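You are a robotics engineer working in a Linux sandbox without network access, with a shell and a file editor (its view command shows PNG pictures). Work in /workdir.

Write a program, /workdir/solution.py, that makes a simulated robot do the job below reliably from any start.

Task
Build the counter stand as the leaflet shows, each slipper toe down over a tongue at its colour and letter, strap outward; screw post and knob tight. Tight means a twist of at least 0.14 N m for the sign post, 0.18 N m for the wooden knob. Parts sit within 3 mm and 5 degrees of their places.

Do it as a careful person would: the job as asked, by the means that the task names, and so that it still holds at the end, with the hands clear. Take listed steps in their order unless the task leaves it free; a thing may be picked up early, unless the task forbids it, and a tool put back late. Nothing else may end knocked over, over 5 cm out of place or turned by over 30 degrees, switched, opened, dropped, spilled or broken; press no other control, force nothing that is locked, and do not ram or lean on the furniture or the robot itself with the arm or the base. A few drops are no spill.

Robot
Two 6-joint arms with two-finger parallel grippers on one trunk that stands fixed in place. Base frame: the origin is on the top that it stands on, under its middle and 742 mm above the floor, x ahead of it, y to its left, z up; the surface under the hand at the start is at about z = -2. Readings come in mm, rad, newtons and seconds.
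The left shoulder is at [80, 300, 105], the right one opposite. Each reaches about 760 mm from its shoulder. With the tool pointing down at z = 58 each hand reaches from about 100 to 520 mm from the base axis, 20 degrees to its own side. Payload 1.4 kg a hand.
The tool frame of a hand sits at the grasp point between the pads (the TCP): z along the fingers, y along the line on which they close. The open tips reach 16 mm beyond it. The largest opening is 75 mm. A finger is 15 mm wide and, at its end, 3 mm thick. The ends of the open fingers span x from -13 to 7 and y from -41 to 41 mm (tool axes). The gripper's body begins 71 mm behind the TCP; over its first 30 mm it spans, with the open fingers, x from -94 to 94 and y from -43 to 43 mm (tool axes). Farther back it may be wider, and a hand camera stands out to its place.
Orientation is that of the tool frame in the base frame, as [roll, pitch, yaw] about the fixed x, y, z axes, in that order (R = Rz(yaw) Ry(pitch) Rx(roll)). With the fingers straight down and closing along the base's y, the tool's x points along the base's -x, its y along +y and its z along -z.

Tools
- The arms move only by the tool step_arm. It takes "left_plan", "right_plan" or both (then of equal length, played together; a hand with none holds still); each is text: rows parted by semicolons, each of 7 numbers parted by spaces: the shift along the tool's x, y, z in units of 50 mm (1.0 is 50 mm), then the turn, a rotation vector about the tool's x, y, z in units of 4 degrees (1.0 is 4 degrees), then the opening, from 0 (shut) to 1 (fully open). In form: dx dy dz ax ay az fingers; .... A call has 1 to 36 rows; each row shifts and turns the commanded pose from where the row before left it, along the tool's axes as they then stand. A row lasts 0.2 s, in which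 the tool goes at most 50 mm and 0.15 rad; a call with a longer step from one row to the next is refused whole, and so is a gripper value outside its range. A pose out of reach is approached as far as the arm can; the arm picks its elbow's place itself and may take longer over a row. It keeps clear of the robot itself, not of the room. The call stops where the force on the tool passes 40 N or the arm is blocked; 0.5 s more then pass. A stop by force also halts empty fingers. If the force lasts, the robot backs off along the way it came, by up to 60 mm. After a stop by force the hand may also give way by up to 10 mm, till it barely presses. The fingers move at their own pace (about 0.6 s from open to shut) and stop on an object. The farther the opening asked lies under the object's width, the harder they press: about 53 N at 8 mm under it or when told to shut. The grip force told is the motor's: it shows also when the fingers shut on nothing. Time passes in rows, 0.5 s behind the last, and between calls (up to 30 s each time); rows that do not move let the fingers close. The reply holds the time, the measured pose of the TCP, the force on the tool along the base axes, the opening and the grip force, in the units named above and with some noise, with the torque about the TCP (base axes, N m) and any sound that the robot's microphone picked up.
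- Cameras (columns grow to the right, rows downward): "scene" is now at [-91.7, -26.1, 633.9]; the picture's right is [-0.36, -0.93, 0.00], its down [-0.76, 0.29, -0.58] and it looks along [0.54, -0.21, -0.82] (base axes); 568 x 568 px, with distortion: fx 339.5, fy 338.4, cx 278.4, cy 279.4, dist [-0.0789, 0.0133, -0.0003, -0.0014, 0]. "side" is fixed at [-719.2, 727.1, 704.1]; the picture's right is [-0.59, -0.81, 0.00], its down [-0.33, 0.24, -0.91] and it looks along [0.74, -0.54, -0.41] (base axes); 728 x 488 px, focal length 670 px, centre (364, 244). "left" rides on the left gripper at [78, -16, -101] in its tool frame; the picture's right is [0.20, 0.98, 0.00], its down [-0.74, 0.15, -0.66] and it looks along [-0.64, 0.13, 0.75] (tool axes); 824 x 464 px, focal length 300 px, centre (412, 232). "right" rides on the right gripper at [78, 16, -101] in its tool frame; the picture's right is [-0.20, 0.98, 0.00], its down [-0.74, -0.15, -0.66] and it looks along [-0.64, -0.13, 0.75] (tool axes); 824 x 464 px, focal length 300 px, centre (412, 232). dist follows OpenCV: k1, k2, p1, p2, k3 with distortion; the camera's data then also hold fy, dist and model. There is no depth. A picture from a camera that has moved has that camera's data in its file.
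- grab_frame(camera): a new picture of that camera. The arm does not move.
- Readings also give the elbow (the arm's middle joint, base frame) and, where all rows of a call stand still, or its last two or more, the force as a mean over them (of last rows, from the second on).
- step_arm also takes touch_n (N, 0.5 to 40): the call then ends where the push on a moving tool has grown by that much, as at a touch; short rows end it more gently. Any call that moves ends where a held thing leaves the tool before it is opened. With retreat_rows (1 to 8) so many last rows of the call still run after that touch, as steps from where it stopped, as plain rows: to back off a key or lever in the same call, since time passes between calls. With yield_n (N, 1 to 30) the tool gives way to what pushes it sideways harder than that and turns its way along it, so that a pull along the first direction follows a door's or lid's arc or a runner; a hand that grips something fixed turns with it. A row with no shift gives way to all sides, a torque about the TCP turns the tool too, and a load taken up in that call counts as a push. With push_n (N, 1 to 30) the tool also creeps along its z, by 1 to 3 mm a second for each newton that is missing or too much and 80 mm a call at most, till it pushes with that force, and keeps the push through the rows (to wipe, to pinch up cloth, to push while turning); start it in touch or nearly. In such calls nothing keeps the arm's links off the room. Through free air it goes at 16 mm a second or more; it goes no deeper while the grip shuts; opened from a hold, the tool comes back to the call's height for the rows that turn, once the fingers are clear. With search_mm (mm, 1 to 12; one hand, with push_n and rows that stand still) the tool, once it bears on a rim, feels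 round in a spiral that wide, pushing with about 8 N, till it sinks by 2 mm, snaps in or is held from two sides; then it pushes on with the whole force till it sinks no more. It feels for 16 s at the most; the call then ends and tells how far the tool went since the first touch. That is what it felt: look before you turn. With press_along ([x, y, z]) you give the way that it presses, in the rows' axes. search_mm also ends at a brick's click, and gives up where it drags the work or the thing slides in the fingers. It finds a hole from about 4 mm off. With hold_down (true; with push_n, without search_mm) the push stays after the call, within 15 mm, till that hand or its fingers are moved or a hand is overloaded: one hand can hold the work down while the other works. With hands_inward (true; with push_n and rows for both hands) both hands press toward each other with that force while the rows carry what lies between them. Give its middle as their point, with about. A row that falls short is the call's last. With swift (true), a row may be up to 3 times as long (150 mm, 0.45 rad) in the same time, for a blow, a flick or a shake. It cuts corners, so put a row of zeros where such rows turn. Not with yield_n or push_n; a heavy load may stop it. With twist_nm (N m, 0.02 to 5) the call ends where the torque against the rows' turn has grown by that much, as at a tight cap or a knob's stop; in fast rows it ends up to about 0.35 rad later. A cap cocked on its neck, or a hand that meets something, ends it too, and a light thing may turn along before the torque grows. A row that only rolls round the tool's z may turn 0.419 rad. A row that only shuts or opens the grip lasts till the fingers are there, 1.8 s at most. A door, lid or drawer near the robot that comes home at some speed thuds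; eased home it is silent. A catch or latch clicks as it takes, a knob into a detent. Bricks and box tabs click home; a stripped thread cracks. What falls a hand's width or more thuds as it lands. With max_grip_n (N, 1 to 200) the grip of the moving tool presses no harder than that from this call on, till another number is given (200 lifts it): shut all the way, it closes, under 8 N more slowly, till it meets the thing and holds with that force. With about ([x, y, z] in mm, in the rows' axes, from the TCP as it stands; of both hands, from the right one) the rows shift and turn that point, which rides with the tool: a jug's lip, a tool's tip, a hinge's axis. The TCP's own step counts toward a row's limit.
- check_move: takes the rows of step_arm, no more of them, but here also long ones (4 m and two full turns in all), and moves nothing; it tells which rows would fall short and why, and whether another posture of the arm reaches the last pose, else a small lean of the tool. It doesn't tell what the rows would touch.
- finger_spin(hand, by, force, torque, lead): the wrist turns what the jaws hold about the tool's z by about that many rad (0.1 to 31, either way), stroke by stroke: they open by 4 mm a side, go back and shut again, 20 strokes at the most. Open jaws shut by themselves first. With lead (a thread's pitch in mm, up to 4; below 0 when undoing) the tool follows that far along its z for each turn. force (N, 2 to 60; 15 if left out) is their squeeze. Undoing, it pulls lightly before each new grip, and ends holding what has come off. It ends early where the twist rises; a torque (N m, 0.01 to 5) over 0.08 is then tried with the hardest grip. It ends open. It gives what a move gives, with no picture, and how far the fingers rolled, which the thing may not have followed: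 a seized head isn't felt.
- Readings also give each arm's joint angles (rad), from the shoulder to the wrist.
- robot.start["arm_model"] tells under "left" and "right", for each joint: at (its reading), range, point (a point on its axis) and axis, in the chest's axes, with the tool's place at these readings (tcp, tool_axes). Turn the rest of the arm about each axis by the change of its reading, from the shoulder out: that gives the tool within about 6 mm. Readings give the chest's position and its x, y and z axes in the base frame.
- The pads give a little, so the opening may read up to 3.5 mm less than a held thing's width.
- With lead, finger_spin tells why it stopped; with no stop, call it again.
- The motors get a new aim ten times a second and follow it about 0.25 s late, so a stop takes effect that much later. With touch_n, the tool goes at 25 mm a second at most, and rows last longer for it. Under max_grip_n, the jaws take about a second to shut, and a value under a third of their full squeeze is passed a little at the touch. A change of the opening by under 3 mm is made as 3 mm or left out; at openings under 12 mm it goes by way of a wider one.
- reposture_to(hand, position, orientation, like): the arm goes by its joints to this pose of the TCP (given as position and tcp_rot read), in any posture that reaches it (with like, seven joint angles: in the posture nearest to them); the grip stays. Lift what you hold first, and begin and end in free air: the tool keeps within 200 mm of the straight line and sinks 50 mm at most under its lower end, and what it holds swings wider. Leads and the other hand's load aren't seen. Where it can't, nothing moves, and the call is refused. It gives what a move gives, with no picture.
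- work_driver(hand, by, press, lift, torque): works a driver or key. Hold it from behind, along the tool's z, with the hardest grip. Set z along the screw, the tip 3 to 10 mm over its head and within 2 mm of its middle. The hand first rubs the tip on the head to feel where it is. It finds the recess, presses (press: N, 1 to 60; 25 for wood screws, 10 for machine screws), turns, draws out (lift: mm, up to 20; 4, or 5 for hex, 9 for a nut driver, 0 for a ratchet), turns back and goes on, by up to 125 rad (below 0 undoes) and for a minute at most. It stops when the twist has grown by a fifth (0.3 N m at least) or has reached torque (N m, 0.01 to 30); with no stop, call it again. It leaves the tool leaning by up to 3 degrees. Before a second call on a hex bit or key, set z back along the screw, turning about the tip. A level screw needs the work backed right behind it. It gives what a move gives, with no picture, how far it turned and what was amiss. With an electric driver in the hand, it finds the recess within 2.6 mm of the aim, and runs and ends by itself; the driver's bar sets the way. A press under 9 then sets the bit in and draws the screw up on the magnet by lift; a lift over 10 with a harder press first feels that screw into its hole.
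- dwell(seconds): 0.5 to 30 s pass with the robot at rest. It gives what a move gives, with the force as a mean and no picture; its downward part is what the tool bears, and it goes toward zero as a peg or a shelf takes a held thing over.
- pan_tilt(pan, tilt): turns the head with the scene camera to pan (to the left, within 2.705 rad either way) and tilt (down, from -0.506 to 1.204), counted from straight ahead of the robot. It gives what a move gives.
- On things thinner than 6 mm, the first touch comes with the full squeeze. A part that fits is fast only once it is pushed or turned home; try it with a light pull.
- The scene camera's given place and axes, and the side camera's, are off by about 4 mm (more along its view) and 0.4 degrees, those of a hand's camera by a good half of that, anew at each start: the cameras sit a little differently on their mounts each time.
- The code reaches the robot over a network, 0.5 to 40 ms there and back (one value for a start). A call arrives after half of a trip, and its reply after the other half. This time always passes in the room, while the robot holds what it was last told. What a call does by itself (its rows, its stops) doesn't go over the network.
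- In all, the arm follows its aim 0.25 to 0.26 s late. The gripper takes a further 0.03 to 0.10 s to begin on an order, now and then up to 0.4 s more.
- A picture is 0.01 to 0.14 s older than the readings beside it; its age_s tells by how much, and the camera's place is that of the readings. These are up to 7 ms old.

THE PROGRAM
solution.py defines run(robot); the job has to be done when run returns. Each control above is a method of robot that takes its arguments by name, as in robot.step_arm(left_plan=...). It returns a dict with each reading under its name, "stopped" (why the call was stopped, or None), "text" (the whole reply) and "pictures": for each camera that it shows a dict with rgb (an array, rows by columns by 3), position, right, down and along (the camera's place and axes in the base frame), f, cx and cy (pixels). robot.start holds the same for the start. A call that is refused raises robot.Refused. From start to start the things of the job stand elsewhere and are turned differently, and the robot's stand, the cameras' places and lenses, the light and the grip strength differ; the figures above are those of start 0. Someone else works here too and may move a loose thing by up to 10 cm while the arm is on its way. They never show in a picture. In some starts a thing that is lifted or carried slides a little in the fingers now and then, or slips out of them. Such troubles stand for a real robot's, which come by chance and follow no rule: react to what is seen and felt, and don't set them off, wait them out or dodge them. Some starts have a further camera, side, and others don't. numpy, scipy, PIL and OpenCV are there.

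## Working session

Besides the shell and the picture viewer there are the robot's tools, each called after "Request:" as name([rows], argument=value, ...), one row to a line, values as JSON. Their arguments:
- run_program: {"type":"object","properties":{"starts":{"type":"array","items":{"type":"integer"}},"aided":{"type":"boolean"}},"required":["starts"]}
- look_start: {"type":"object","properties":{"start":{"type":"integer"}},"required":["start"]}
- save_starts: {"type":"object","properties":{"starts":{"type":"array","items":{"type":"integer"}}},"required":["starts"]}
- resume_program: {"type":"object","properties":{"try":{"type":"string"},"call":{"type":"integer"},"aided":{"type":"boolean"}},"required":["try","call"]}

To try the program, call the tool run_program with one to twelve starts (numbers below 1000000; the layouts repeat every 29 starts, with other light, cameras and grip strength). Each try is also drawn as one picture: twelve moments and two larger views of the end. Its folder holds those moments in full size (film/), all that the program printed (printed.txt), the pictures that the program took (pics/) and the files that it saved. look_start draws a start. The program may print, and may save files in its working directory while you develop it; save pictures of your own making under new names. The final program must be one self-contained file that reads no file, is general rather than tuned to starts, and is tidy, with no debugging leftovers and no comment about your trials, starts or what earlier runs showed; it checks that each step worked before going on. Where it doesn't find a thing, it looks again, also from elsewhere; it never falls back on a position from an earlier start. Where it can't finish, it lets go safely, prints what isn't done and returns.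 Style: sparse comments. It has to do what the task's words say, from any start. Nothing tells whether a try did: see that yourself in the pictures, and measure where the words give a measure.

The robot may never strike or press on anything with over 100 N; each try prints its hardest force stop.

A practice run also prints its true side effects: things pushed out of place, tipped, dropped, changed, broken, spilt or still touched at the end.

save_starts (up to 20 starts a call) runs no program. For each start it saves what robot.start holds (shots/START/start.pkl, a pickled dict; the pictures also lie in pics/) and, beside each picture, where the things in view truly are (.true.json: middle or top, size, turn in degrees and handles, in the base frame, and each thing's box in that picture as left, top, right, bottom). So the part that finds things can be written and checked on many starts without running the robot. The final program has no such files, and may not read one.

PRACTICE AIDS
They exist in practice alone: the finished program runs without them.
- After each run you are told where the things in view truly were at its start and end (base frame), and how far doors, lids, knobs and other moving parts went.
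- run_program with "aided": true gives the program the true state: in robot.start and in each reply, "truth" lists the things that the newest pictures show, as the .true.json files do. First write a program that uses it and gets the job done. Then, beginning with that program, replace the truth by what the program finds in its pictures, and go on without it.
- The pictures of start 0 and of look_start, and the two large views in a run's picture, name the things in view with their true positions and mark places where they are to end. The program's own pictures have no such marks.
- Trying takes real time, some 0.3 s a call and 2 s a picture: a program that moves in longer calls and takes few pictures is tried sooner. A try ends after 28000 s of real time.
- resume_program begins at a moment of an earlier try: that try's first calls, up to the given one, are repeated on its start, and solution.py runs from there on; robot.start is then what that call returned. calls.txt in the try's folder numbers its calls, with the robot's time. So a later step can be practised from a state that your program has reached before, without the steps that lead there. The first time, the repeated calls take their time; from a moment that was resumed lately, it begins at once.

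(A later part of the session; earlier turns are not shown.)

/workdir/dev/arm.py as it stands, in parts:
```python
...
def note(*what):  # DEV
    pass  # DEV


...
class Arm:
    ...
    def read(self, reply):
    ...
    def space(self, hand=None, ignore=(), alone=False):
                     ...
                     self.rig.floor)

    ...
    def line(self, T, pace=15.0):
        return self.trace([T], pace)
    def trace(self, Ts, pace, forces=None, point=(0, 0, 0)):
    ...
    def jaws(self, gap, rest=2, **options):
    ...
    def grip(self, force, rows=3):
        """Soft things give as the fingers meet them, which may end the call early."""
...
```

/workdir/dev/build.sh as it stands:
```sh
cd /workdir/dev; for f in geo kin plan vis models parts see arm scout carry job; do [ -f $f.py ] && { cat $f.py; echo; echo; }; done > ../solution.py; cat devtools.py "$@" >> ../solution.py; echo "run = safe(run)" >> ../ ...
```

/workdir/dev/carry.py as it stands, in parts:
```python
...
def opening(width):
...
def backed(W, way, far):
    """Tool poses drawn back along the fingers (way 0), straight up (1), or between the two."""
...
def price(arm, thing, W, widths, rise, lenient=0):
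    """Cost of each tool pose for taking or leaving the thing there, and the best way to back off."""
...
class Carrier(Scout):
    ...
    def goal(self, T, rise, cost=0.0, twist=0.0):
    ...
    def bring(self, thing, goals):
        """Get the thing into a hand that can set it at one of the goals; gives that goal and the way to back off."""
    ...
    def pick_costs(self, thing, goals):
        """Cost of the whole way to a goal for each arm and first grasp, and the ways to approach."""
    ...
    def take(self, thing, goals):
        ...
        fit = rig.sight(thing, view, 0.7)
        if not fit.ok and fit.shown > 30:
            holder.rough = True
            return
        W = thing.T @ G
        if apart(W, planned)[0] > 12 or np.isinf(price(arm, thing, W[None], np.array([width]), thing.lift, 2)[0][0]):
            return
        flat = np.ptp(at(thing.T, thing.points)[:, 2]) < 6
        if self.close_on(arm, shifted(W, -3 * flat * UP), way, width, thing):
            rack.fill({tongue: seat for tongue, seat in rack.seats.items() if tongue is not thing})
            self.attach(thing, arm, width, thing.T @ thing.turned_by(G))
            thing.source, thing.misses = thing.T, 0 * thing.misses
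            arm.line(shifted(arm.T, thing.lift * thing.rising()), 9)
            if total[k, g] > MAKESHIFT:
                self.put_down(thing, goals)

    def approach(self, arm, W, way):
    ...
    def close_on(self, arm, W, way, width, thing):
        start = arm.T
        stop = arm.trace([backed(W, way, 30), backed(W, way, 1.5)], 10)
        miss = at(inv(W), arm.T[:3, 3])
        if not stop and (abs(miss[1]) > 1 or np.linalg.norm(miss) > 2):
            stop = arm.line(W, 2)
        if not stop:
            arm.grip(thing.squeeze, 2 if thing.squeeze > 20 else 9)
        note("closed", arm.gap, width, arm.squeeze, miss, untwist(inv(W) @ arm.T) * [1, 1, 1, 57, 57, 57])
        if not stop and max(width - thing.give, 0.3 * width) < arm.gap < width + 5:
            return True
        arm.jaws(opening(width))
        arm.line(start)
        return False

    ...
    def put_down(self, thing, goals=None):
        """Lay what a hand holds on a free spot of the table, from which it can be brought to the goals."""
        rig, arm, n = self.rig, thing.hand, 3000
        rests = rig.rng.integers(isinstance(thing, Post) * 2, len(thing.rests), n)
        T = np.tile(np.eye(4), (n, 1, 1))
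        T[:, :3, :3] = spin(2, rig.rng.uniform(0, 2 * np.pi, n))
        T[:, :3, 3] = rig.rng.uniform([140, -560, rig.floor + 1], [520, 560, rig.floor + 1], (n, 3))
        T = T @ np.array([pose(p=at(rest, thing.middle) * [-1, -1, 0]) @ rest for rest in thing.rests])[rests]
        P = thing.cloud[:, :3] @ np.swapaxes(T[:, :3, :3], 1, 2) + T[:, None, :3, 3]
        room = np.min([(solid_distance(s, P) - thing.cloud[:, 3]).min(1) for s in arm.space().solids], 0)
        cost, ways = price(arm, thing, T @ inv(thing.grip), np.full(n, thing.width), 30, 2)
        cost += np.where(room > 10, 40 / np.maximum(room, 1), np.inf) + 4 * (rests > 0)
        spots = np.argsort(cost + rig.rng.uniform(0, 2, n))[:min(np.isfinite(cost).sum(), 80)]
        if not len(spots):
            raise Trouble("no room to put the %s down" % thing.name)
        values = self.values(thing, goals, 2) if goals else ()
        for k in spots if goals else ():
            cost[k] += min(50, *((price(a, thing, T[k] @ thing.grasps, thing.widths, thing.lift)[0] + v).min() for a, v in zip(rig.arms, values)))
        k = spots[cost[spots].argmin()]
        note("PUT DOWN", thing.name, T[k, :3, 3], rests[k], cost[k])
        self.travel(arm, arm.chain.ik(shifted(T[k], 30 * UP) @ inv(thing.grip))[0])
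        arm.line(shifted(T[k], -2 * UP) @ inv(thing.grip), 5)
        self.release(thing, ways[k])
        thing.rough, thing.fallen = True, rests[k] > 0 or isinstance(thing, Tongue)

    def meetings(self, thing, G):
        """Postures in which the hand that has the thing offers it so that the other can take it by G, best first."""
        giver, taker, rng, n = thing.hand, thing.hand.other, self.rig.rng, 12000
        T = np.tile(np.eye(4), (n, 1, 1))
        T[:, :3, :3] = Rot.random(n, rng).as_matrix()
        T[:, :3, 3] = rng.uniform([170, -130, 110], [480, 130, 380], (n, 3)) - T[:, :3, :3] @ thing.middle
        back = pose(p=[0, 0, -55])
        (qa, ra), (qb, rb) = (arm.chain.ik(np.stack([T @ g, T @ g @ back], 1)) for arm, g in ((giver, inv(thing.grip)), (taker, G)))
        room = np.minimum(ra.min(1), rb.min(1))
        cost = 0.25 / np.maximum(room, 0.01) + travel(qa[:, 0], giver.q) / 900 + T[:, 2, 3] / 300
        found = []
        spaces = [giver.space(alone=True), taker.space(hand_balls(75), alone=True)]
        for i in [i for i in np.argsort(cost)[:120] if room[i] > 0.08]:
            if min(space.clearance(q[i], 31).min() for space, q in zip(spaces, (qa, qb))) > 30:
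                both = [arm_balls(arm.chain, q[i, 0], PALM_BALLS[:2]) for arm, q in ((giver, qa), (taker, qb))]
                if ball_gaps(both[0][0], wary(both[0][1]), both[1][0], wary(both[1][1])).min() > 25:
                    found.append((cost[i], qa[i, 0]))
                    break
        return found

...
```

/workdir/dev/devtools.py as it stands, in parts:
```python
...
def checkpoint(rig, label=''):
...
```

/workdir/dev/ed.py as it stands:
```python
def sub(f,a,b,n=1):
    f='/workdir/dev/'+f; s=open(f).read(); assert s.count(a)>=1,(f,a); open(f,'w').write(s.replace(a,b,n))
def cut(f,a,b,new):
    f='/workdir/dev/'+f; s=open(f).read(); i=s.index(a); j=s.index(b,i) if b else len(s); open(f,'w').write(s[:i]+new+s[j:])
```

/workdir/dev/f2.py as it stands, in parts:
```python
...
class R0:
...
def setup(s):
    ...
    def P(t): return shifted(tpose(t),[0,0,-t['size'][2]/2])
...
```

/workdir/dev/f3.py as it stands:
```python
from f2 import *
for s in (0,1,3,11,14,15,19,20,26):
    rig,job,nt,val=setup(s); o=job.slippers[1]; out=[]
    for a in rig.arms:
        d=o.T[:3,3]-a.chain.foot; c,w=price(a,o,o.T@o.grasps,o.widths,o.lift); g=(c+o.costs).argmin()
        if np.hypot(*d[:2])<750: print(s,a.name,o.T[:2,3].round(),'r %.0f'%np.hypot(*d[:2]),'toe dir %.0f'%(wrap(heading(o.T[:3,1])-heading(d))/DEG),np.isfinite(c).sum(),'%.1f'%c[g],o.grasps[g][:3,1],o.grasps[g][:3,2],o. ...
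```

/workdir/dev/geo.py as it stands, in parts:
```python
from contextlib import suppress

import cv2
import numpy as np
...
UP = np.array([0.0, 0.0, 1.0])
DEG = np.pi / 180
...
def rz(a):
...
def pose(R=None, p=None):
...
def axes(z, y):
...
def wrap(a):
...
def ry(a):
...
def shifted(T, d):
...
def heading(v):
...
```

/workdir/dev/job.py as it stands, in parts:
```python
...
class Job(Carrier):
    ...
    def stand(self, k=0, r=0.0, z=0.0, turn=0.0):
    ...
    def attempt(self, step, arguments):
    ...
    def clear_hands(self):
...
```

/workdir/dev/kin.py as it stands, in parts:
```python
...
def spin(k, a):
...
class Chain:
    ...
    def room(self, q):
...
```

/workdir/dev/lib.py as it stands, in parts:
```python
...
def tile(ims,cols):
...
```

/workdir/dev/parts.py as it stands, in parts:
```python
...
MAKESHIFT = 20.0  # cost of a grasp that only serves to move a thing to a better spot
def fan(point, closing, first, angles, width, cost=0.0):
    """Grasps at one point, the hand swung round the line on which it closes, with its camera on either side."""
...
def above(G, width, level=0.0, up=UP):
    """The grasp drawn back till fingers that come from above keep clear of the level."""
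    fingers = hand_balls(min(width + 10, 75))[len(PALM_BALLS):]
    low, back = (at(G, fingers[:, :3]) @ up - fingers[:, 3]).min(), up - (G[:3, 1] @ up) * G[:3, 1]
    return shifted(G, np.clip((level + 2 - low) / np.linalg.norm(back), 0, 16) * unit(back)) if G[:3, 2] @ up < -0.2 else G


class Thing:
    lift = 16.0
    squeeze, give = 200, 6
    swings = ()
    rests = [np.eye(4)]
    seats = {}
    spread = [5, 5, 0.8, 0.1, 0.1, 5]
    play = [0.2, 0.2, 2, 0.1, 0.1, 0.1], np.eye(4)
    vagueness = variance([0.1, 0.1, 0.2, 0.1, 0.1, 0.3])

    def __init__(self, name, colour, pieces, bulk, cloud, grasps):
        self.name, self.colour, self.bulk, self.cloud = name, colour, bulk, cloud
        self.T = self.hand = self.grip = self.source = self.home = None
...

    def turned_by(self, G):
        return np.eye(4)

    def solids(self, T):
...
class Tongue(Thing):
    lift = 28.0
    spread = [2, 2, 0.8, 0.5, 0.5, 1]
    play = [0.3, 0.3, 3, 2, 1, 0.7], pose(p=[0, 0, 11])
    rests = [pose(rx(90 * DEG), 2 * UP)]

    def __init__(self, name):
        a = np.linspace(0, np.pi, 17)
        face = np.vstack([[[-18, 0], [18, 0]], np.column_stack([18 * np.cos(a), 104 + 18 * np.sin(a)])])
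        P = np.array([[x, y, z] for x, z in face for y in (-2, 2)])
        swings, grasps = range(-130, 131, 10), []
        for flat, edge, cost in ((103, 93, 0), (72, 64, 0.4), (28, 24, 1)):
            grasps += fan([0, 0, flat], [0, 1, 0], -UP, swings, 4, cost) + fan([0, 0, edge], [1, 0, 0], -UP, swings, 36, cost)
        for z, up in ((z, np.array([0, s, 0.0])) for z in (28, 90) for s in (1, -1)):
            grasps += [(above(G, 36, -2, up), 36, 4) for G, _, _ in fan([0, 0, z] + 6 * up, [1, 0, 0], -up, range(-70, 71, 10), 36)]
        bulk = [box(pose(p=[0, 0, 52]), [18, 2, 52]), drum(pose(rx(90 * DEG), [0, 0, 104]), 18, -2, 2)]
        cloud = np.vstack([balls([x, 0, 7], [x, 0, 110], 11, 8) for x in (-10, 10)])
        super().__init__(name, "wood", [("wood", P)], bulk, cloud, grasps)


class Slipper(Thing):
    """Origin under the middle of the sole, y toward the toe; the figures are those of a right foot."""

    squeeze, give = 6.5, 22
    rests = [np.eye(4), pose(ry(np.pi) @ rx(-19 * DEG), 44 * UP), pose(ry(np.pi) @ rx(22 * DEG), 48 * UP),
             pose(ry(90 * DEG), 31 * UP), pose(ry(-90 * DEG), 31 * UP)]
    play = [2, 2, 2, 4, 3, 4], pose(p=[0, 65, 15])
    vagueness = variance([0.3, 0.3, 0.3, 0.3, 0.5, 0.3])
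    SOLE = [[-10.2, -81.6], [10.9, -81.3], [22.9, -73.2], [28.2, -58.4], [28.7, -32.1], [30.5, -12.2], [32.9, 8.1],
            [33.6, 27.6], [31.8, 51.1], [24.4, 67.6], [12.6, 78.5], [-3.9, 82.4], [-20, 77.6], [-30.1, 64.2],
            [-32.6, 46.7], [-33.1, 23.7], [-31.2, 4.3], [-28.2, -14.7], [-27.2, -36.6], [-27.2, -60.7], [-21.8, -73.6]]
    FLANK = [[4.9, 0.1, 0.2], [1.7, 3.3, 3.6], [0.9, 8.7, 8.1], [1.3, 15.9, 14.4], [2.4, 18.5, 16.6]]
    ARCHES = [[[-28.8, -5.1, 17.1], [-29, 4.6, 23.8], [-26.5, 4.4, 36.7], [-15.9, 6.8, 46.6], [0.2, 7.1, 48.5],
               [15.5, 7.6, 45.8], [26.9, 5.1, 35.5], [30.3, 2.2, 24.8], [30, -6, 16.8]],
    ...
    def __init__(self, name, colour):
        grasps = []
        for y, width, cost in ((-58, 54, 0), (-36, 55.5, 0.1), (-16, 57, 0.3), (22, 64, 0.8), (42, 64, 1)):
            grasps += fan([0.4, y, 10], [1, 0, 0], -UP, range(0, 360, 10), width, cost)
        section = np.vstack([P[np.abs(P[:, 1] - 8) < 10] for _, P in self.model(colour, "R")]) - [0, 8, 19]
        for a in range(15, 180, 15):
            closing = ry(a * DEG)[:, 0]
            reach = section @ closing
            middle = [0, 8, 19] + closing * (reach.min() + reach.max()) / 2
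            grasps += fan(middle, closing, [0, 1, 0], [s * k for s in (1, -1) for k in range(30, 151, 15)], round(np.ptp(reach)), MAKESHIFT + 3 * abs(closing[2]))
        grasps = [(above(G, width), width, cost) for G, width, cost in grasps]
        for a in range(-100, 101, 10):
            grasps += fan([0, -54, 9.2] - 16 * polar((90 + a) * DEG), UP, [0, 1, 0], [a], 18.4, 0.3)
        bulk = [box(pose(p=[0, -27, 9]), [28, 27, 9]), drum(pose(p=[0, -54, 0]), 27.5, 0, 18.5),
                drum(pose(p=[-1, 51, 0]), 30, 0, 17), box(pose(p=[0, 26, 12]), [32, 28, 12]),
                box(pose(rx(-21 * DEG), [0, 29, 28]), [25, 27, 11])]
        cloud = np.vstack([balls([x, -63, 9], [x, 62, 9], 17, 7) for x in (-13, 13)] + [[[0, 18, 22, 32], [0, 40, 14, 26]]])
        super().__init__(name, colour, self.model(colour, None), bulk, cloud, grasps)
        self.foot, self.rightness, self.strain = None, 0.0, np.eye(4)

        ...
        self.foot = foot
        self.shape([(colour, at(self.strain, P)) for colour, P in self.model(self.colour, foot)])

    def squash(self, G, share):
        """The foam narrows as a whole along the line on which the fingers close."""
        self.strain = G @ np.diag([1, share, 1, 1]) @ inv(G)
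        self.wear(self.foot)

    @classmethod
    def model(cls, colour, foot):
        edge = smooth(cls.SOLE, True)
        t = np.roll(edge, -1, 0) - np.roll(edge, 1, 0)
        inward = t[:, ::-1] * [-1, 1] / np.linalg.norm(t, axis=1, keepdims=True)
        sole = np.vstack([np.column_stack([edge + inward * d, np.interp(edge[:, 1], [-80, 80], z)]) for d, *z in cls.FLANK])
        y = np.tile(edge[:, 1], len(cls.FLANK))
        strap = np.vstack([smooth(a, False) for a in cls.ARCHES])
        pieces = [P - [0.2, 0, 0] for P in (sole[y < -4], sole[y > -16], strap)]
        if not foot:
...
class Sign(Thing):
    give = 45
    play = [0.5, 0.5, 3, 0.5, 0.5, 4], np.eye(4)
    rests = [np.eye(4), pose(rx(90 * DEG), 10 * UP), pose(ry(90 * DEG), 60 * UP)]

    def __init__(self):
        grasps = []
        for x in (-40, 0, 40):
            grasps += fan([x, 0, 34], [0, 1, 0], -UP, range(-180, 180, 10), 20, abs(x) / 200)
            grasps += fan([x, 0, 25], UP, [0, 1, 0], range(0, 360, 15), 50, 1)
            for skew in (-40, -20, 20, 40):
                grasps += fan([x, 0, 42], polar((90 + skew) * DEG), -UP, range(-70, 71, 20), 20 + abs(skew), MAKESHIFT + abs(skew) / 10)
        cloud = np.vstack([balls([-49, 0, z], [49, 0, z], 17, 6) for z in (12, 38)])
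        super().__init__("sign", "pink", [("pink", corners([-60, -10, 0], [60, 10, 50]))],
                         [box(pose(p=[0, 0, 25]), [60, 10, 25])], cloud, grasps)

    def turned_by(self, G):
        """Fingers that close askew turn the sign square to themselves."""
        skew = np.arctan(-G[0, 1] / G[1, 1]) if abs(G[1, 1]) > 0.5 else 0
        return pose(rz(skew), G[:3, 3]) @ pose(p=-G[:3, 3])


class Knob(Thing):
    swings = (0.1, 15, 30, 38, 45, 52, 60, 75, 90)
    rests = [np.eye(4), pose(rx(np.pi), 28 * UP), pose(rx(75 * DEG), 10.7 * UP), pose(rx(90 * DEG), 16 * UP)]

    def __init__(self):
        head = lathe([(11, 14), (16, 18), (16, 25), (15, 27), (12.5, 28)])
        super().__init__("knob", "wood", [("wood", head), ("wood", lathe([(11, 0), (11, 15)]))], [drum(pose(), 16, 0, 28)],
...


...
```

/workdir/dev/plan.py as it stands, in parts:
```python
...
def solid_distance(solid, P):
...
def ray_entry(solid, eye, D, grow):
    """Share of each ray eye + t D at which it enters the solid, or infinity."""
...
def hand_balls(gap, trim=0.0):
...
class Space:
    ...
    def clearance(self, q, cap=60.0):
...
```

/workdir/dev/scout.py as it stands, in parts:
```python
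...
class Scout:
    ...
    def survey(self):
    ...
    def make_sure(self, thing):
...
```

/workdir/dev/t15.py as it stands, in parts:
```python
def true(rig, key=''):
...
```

View /workdir/v/a.jpg

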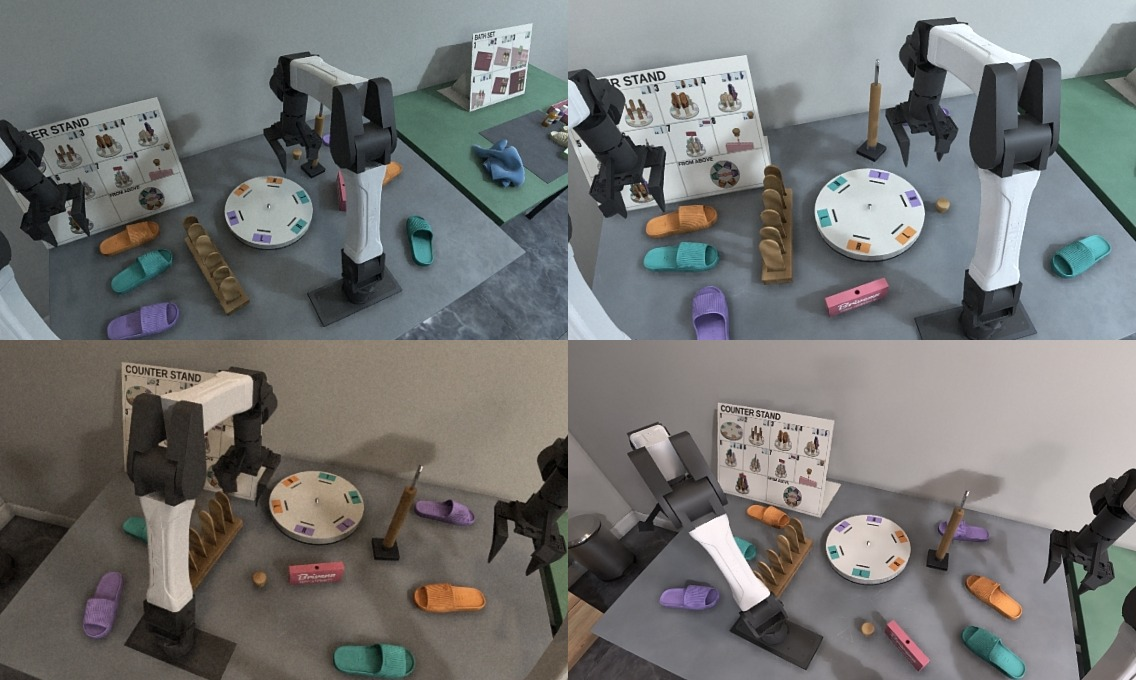

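```bash
cd /workdir/dev; cat > e.py <<'EOF'
from ed import *
cut('parts.py','''        section = np.vstack(''','''        for a in range(-100, 101, 10):''','''        for skew, tilt in product((-40, -28, -15, 15, 28, 40), (-12, 0, 12)):
            R = rz(skew * DEG) @ ry(tilt * DEG)
            grasps += fan([0, -54, 10] + R @ [skew / 6, 12 - abs(skew) / 2.2, 0], R[:, 0], -R[:, 2], range(10, 51, 10), 65,
                          MAKESHIFT + (skew / 16) ** 2 + abs(tilt) / 6)
        grasps = [(above(G, width), width, cost) for G, width, cost in grasps]
        section = np.vstack([P[np.abs(P[:, 1] - 8) < 10] for _, P in self.model(colour, "R")]) - [0, 8, 19]
        for closing in (ry(a * DEG)[:, 0] for a in range(20, 180, 20)):
            reach = section @ closing
            middle = [0, 8, 19] + closing * (reach.min() + reach.max()) / 2
            grasps += fan(middle, closing, [0, 1, 0], [*range(-150, -20, 20), *range(30, 160, 20)], round(np.ptp(reach)), MAKESHIFT + 3)
''')
sub('geo.py','from contextlib import suppress\n','from contextlib import suppress\nfrom itertools import product\n')
sub('parts.py','''    def turned_by(self, G):
        return np.eye(4)
''','''    def gripped(self, G, width):
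        """Fingers that close askew turn a thing square to themselves; gives that move and the width between them."""
        return np.eye(4), width
''')
cut('parts.py','''    def turned_by(self, G):
        """Fingers''','class Knob','''    def gripped(self, G, width):
        if abs(G[1, 1]) < 0.5:
            return np.eye(4), width
        return pose(rz(np.arctan(-G[0, 1] / G[1, 1])), G[:3, 3]) @ pose(p=-G[:3, 3]), 20


''')
sub('parts.py','''    @classmethod
    def model(''','''    def gripped(self, G, width):
        if G[1, 3] > -30 or width < 60:
            return np.eye(4), width
        return pose(rz(np.arctan(G[1, 1] / G[0, 1])), G[:3, 3] * [1, 1, 0]) @ pose(p=G[:3, 3] * [0, -1, 0]), 54

    @classmethod
    def model(''')
sub('carry.py','''        if self.close_on(arm, shifted(W, -3 * flat * UP), way, width, thing):''','''        squaring, width = thing.gripped(G, width)
        if self.close_on(arm, shifted(W, -3 * flat * UP), way, width, thing):''')
sub('carry.py','thing.T @ thing.turned_by(G))','thing.T @ squaring)')
sub('carry.py','''        start = arm.T
        stop = arm.trace(''','''        start, wide = arm.T, arm.opening
        stop = arm.trace(''')
sub('carry.py','''        arm.jaws(opening(width))
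        arm.line(start)''','''        arm.jaws(wide)
        arm.line(start)''')
sub('parts.py','    give = 45\n','')
EOF
python3 e.py; sed -i "s/, 'leaf', at.*$/)/" f3.py; python3 f3.py
```

```text
0 right [ 573. -595.] r 592 toe dir -67 1 2.5 [-0.77 -0.64 -0.  ] [-0.32  0.38 -0.87] [  9.08 -54.45  18.89] 65.0
1 left [590. -61.] r 641 toe dir 138 0 inf [1. 0. 0.] [ 0.  0. -1.] [  0.4 -58.   18.5] 54.0
1 right [590. -61.] r 581 toe dir 80 4 1.3 [ 0.94 -0.25  0.21] [ 0.24  0.11 -0.96] [ -4.23 -47.5   25.13] 65.0
3 right [ 581. -572.] r 588 toe dir -66 0 inf [1. 0. 0.] [ 0.  0. -1.] [  0.4 -58.   18.5] 54.0
11 right [ 677. -422.] r 629 toe dir -78 0 inf [1. 0. 0.] [ 0.  0. -1.] [  0.4 -58.   18.5] 54.0
14 right [ 462. -634.] r 523 toe dir -93 14 0.9 [ 0.94  0.25 -0.21] [-0.24  0.11 -0.96] [  4.23 -47.5   25.13] 65.0
15 left [ 623. -190.] r 746 toe dir -42 0 inf [1. 0. 0.] [ 0.  0. -1.] [  0.4 -58.   18.5] 54.0
15 right [ 623. -190.] r 574 toe dir -94 1 2.8 [ 0.86  0.46 -0.21] [-0.26  0.06 -0.96] [  7.31 -50.94  24.68] 65.0
19 right [ 566. -258.] r 508 toe dir -88 10 1.0 [ 0.94  0.25 -0.21] [-0.24  0.11 -0.96] [  4.23 -47.5   25.13] 65.0
20 right [ 467. -647.] r 535 toe dir -89 4 1.0 [ 0.94  0.25 -0.21] [-0.24  0.11 -0.96] [  4.23 -47.5   25.13] 65.0
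26 right [ 551. -552.] r 552 toe dir -81 0 inf [1. 0. 0.] [ 0.  0. -1.] [  0.4 -58.   18.5] 54.0
```

```bash
cd /workdir/dev; cat > f4.py <<'EOF'
from f2 import *
for s in (3,11,26):
    rig,job,nt,val=setup(s); o=job.slippers[1]; a=rig.arms[1]
    W=o.T@o.grasps; q,room=a.chain.ik(np.stack([W,backed(W,1,16),backed(W,0,36)],1))
    for g in np.flatnonzero((room.min(1)>0)&(o.costs>=20)&(o.grasps[:,1,3]<-30))[:12]:
        gaps=a.space(hand_balls(75,7),[o.name],True).gaps(q[g,0],25).reshape(2,-1)
        print(s,o.grasps[g][:3,1],o.grasps[g][:3,2],o.grasps[g][:3,3],room[g],gaps.min(1),gaps.argmin(1), 'floor',o.T[2,3]-rig.floor)
EOF
python3 f4.py
```

```text
3 [-0.97 -0.26 -0.  ] [-0.17  0.62 -0.77] [  1.07 -48.35  18.26] [0.18 0.1  0.18] [-13.71   9.  ] [10 30] floor 0.0
3 [-0.97 -0.26 -0.  ] [-0.2   0.74 -0.64] [  1.07 -48.35  17.28] [0.47 0.42 0.48] [-34.69  -2.05] [10 28] floor 0.0
3 [-0.94 -0.25  0.21] [-0.28  0.28 -0.92] [  4.23 -47.5   25.13] [0.14 0.04 0.16] [21.62  7.15] [28 46] floor 0.0
3 [-0.94 -0.25  0.21] [-0.3   0.44 -0.85] [  4.23 -47.5   25.13] [0.45 0.4  0.49] [20.31  7.4 ] [10 46] floor 0.0
3 [-0.94 -0.25  0.21] [-0.32  0.58 -0.75] [  4.23 -47.5   25.13] [0.65 0.61 0.7 ] [-2.9   8.02] [11 46] floor 0.0
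3 [-0.94 -0.25  0.21] [-0.33  0.71 -0.63] [  4.23 -47.5   25.13] [0.81 0.77 0.78] [-21.82   3.21] [11 28] floor 0.0
3 [-0.86 -0.46 -0.21] [-0.24  0.74 -0.63] [  1.71 -53.91  25.15] [0.46 0.42 0.49] [-40.02   3.23] [10 29] floor 0.0
3 [-0.88 -0.47 -0.  ] [-0.23  0.44 -0.87] [  4.46 -52.45  18.89] [0.12 0.02 0.14] [6.37 9.  ] [28 30] floor 0.0
3 [-0.88 -0.47  0.  ] [-0.3   0.57 -0.77] [  4.46 -52.45  18.26] [0.52 0.47 0.56] [-9.41  9.  ] [10 30] floor 0.0
3 [-0.88 -0.47  0.  ] [-0.36  0.68 -0.64] [  4.46 -52.45  17.28] [0.77 0.74 0.82] [-28.36  -2.05] [11 28] floor 0.0
3 [-0.86 -0.46  0.21] [-0.33  0.21 -0.92] [  7.31 -50.94  24.68] [0.2  0.11 0.23] [6.31 6.7 ] [28 46] floor 0.0
3 [-0.86 -0.46  0.21] [-0.39  0.36 -0.85] [  7.31 -50.94  24.68] [0.56 0.51 0.62] [-1.74  6.95] [28 46] floor 0.0
11 [-0.86 -0.46  0.21] [-0.44  0.49 -0.75] [  7.31 -50.94  24.68] [0.16 0.08 0.27] [3.93 7.56] [28 46] floor 0.0
11 [-0.86 -0.46  0.21] [-0.48  0.61 -0.63] [  7.31 -50.94  24.68] [0.43 0.39 0.53] [-10.54   2.76] [28 28] floor 0.0
11 [-0.77 -0.64 -0.  ] [-0.49  0.59 -0.64] [  9.08 -54.45  17.28] [0.37 0.32 0.47] [-15.55  -2.05] [29 28] floor 0.0
11 [-0.75 -0.63  0.21] [-0.54  0.39 -0.75] [ 11.52 -52.41  24.26] [0.41 0.36 0.52] [2.31 7.15] [29 46] floor 0.0
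11 [-0.75 -0.63  0.21] [-0.59  0.5  -0.63] [ 11.52 -52.41  24.26] [0.67 0.64 0.78] [-7.93  2.34] [28 28] floor 0.0
26 [-0.94  0.25  0.21] [-0.15  0.22 -0.96] [  2.19 -49.22  26.17] [0.25 0.17 0.15] [3.2  8.32] [28 46] floor 0.0
26 [0.97 0.26 0.  ] [-0.13  0.48 -0.87] [  1.07 -48.35  18.66] [0.15 0.08 0.  ] [-30.15   9.  ] [16 50] floor 0.0
26 [0.97 0.26 0.  ] [-0.17  0.62 -0.77] [  1.07 -48.35  18.66] [0.24 0.2  0.13] [-31.18   9.  ] [17 34] floor 0.0
26 [0.97 0.26 0.  ] [-0.2   0.74 -0.64] [  1.07 -48.35  21.01] [0.29 0.26 0.18] [-28.98   5.97] [17 23] floor 0.0
26 [-0.97 -0.26 -0.  ] [-0.2   0.74 -0.64] [  1.07 -48.35  17.28] [0.18 0.11 0.05] [-41.79  -2.05] [12 28] floor 0.0
26 [ 0.94  0.25 -0.21] [-0.24  0.11 -0.96] [  4.23 -47.5   25.13] [0.22 0.22 0.23] [-15.52   8.64] [15 30] floor 0.0
26 [-0.94 -0.25  0.21] [-0.24  0.11 -0.96] [  4.23 -47.5   25.13] [0.24 0.15 0.19] [-28.72   7.28] [29 46] floor 0.0
26 [ 0.94  0.25 -0.21] [-0.28  0.28 -0.92] [  4.23 -47.5   25.13] [0.27 0.27 0.29] [-34.7    7.99] [15 34] floor 0.0
26 [-0.94 -0.25  0.21] [-0.28  0.28 -0.92] [  4.23 -47.5   25.13] [0.41 0.35 0.39] [-20.87   7.15] [29 46] floor 0.0
26 [ 0.94  0.25 -0.21] [-0.3   0.44 -0.85] [  4.23 -47.5   25.13] [0.31 0.31 0.35] [-39.44   7.63] [16 34] floor 0.0
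26 [-0.94 -0.25  0.21] [-0.3   0.44 -0.85] [  4.23 -47.5   25.13] [0.54 0.49 0.53] [-30.    7.4] [27 46] floor 0.0
26 [ 0.94  0.25 -0.21] [-0.32  0.58 -0.75] [  4.23 -47.5   25.13] [0.34 0.34 0.4 ] [-45.56   7.63] [17 34] floor 0.0
```

```bash
cd /workdir/dev; cat > e.py <<'EOF'
from ed import *
sub('carry.py','''    def meetings(self''','''    def drag(self, thing, goals):
        """Draw a flat thing that no hand can take to a better spot with the tips of the shut fingers; it trails behind them."""
        rig, n, best = self.rig, 3000, (np.inf,)
        ways = rig.rng.uniform(-120, 120, (n, 3)) * [1, 1, 0]
        top = at(thing.T, thing.pad) + 100 * UP
        top[2] -= min(ray_entry(solid, top, -UP[None], 0)[0] for solid in thing.solids(thing.T))
        askew = wrap(heading(top - at(thing.T, thing.middle)) - np.arctan2(ways[:, 1], ways[:, 0]))
        T = np.tile(np.eye(4), (3, n, 1, 1))
        for S, share in zip(T, (0.4, 0.7, 1)):
            S[:, :3, :3] = spin(2, askew - 2 * np.arctan(np.tan(askew / 2) * np.exp(-share * np.linalg.norm(ways, axis=1) / 90)))
            S[:, :3, 3] = top + share * ways
        T = T @ shifted(thing.T, -top)
        room, values, hand = self.room(thing, T).min(0), self.values(thing, goals, 2), hand_balls(0)
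        W = np.tile(np.eye(4), (5, n, 1, 1))
        W[..., :3, :3] = R = Rot.from_euler("ZYZ", rig.rng.uniform([0, 115, 0], [360, 180, 360], (n, 3)) * DEG).as_matrix()
        tip = hand[(R[:, 2] @ hand[:, :3].T - hand[:, 3]).argmin(1)]
        for S, (share, rise) in zip(W, ((0, 30), (0, 0), (0.5, 0), (1, 0), (1, 30))):
            S[:, :3, 3] = top + share * ways + (rise + tip[:, 3:]) * UP - np.einsum("nij,nj->ni", R, tip[:, :3])
        for arm in (arm for arm in rig.arms if not arm.held):
            (q, reach), space = arm.chain.ik(W), arm.space(hand_balls(0, 12), [thing.name], True)
            for k in np.flatnonzero((reach.min(0) > 0.05) & (tip[:, 2] > 5) & (room > min(15, self.room(thing, thing.T))))[:150]:
                clear = space.clearance(q[:, k], 30).min()
                if clear > 10:
                    cost = self.prospect(thing, T[2, k], values) + 40 / (clear - 5) + 60 / (max(room[k], 0) + 5) + np.linalg.norm(ways[k]) / 60
                    best = min(best, (cost + np.linalg.norm(T[2, k, :3, 3] - arm.chain.foot) / 50, k, arm))
        if np.isinf(best[0]):
            return False
        _, k, arm = best
        note("DRAG", thing.name, arm.name, best[0], ways[k], W[0, k, :3, 2], thing.T[:3, 3], T[2, k, :3, 3], heading(thing.T[:3, 1]), heading(T[2, k, :3, 1]))
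        arm.grip(20)
        self.approach(arm, W[1, k], 1)
        arm.trace([W[0, k], W[1, k]], 8)
        arm.trace([W[1, k], W[3, k], W[3, k], W[4, k]], 6, np.outer([3, 3, 0, 0], -UP))
        thing.T, thing.rough = T[2, k], True
        return True

    def room(self, thing, T):
        P = thing.cloud[:, :3] @ np.swapaxes(T[..., :3, :3], -1, -2) + T[..., None, :3, 3]
        solids = self.rig.arms[0].space(ignore=[thing.name]).solids
        return np.min([(solid_distance(s, P) - thing.cloud[:, 3]).min(-1) for s in solids], 0)

    def prospect(self, thing, T, values):
        return min(50, *((price(arm, thing, T @ thing.grasps, thing.widths, thing.lift)[0] + v).min() for arm, v in zip(self.rig.arms, values)))

    def meetings(self''')
cut('carry.py','''        P = thing.cloud[:, :3] @ np.swapaxes(T[:, :3, :3], 1, 2)''','''        cost, ways = price(arm, thing, T @ inv''','''        room = self.room(thing, T)
''')
cut('carry.py','''            cost[k] += min(50,''','''        k = spots[cost''','''            cost[k] += self.prospect(thing, T[k], values)
''')
sub('parts.py','''    squeeze, give = 6.5, 22
''','''    squeeze, give = 6.5, 22
    pad = [0, -50, 9]
''')
sub('parts.py','''    lift = 28.0
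''','''    lift = 28.0
    pad = [0, 0, 95]
''')
sub('parts.py','''    swings = ()
''','''    swings = pad = ()
''')
sub('parts.py','/ np.linalg.norm(back), 0, 16)','/ np.linalg.norm(back), 0, 18)')
EOF
python3 e.py; cat > t16.py <<'EOF'
def run(robot):
    rig = Rig(robot); job = Job(rig); job.survey(); checkpoint(rig)
    o = max((t for t in rig.things.values() if t.colour == 'purple'), key=lambda t: t.T[0, 3])
    upright = pose(axes([1, 0, 0], -UP))
    goals = [job.goal(job.stand(1, 62, 82 + e) @ upright, 114 - e, c) for e, c in ((0, 0), (30, 3))]
    for i in range(2):
        t0 = time.process_time(); ok = job.drag(o, goals); note(ok, time.process_time() - t0); job.make_sure(o)
        note('NOW', o.T[:3, 3], heading(o.T[:3, 1]), job.pick_costs(o, goals)[0].min())
        if job.pick_costs(o, goals)[0].min() < 20: break
    job.bring(o, goals); job.put_down(o)
EOF
sh build.sh t16.py; cat > f4.py <<'EOF'
from f2 import *
import lib
lib.note=print
for s in (0,1,3,11,14,15,19,20,26):
    rig,job,nt,val=setup(s); o=job.slippers[1]; upright=pose(axes([1,0,0],-UP)); t0=time.time()
    try: print(job.drag(o,[job.goal(job.stand(1,62,82+e)@upright,114-e,c) for e,c in ((0,0),(30,3))]))
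    except AttributeError as e: pass
    print(s,time.time()-t0)
EOF
python3 f4.py
```

```text
DRAG purple slipper 2 right 45.852437312644774 [-22.17  27.72  -0.  ] [ 0.54  0.02 -0.84] [ 573. -595.   -2.] [ 539.03 -564.34   -2.  ] -1.6929693744344998 -1.936730325220561
0 4.303364992141724
DRAG purple slipper 2 right 19.921657520060794 [ -32.8  -115.28    0.  ] [ 0.49  0.23 -0.84] [590. -61.  -9.] [ 540.03 -184.26   -9.  ] 1.8151424220741028 2.196297281685997
1 5.25653076171875
DRAG purple slipper 2 right 24.716157810999412 [-59.56  -7.36  -0.  ] [ 0.74  0.19 -0.64] [ 581. -572.   -7.] [ 492.01 -567.11   -7.  ] -1.64060949687467 -2.289459583104107
3 2.1731438636779785
DRAG purple slipper 2 right 19.063992623978223 [-115.71    4.27   -0.  ] [ 0.56  0.17 -0.81] [ 677. -422.   -5.] [ 518.69 -395.29   -5.  ] -1.5533430342749535 -2.5578410987130984
11 2.0341124534606934
DRAG purple slipper 2 right 18.025516884735822 [-7.91 24.37 -0.  ] [ 0.18 -0.16 -0.97] [ 462. -634.   -8.] [ 446.65 -600.88   -8.  ] -2.3212879051524586 -2.5515793921246885
14 5.857403516769409
DRAG purple slipper 2 right 18.09485837115931 [-35.69 -29.73  -0.  ] [ 0.59  0.31 -0.74] [ 623. -190.   -2.] [ 563.61 -216.9    -2.  ] -1.4486232791552935 -1.9308123586552717
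15 5.637977838516235
DRAG purple slipper 2 right 17.104405554957538 [-28.48  -8.85  -0.  ] [ 0.35 -0.1  -0.93] [ 566. -258.   -2.] [ 521.11 -266.15   -2.  ] -1.4486232791552935 -1.7784881542212225
19 6.870126247406006
DRAG purple slipper 2 right 18.414599002972786 [-3.98 27.44 -0.  ] [ 0.48  0.14 -0.87] [ 467. -647.   -5.] [ 455.84 -612.43   -5.  ] -2.2514747350726854 -2.4540860606956327
20 4.522697687149048
DRAG purple slipper 2 right 26.29374480105669 [ -30.14 -119.5    -0.  ] [ 0.77  0.08 -0.63] [ 551. -552.   -8.] [ 530.33 -673.59   -8.  ] -1.8849555921538759 -1.6907915512818312
26 1.3435931205749512
```

```bash
cd /workdir/dev; python3 - <<'EOF'
from ed import *
sub('carry.py','np.linalg.norm(ways[k]) / 60','abs(np.linalg.norm(ways[k]) - 80) / 15')
s=open('t15.py').read(); open('ttrue.py','w').write(s[:s.index('def run(')]); open('t15.py','w').write(s[s.index('def run('):])
EOF
sed -i 's/cat devtools.py/cat devtools.py ttrue.py/' build.sh
cat > t16.py <<'EOF'
def run(robot):
    rig = Rig(robot); job = Job(rig); job.survey(); checkpoint(rig)
    o = max((t for t in rig.things.values() if t.colour == 'purple'), key=lambda t: t.T[0, 3])
    upright = pose(axes([1, 0, 0], -UP))
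    goals = [job.goal(job.stand(1, 62, 82 + e) @ upright, 114 - e, c) for e, c in ((0, 0), (30, 3))]
    if job.pick_costs(o, goals)[0].min() > 20:
        for i in range(2):
            t0 = time.process_time(); ok = job.drag(o, goals); note(ok, time.process_time() - t0); job.make_sure(o)
            note('NOW', o.T[:3, 3], heading(o.T[:3, 1]), job.pick_costs(o, goals)[0].min())
            if job.pick_costs(o, goals)[0].min() < 20: break
        job.bring(o, goals); job.put_down(o)
    else:
        for name, step in (('post', job.set_post), ('sign', job.set_sign), ('knob', job.set_knob)):
            rig.tag = name; checkpoint(rig, name); reason = job.attempt(step, ()); true(rig)
            if reason: print('STOP', name, reason); break
    job.clear_hands()
EOF
sh build.sh t16.py
```

```text
(no output)
```

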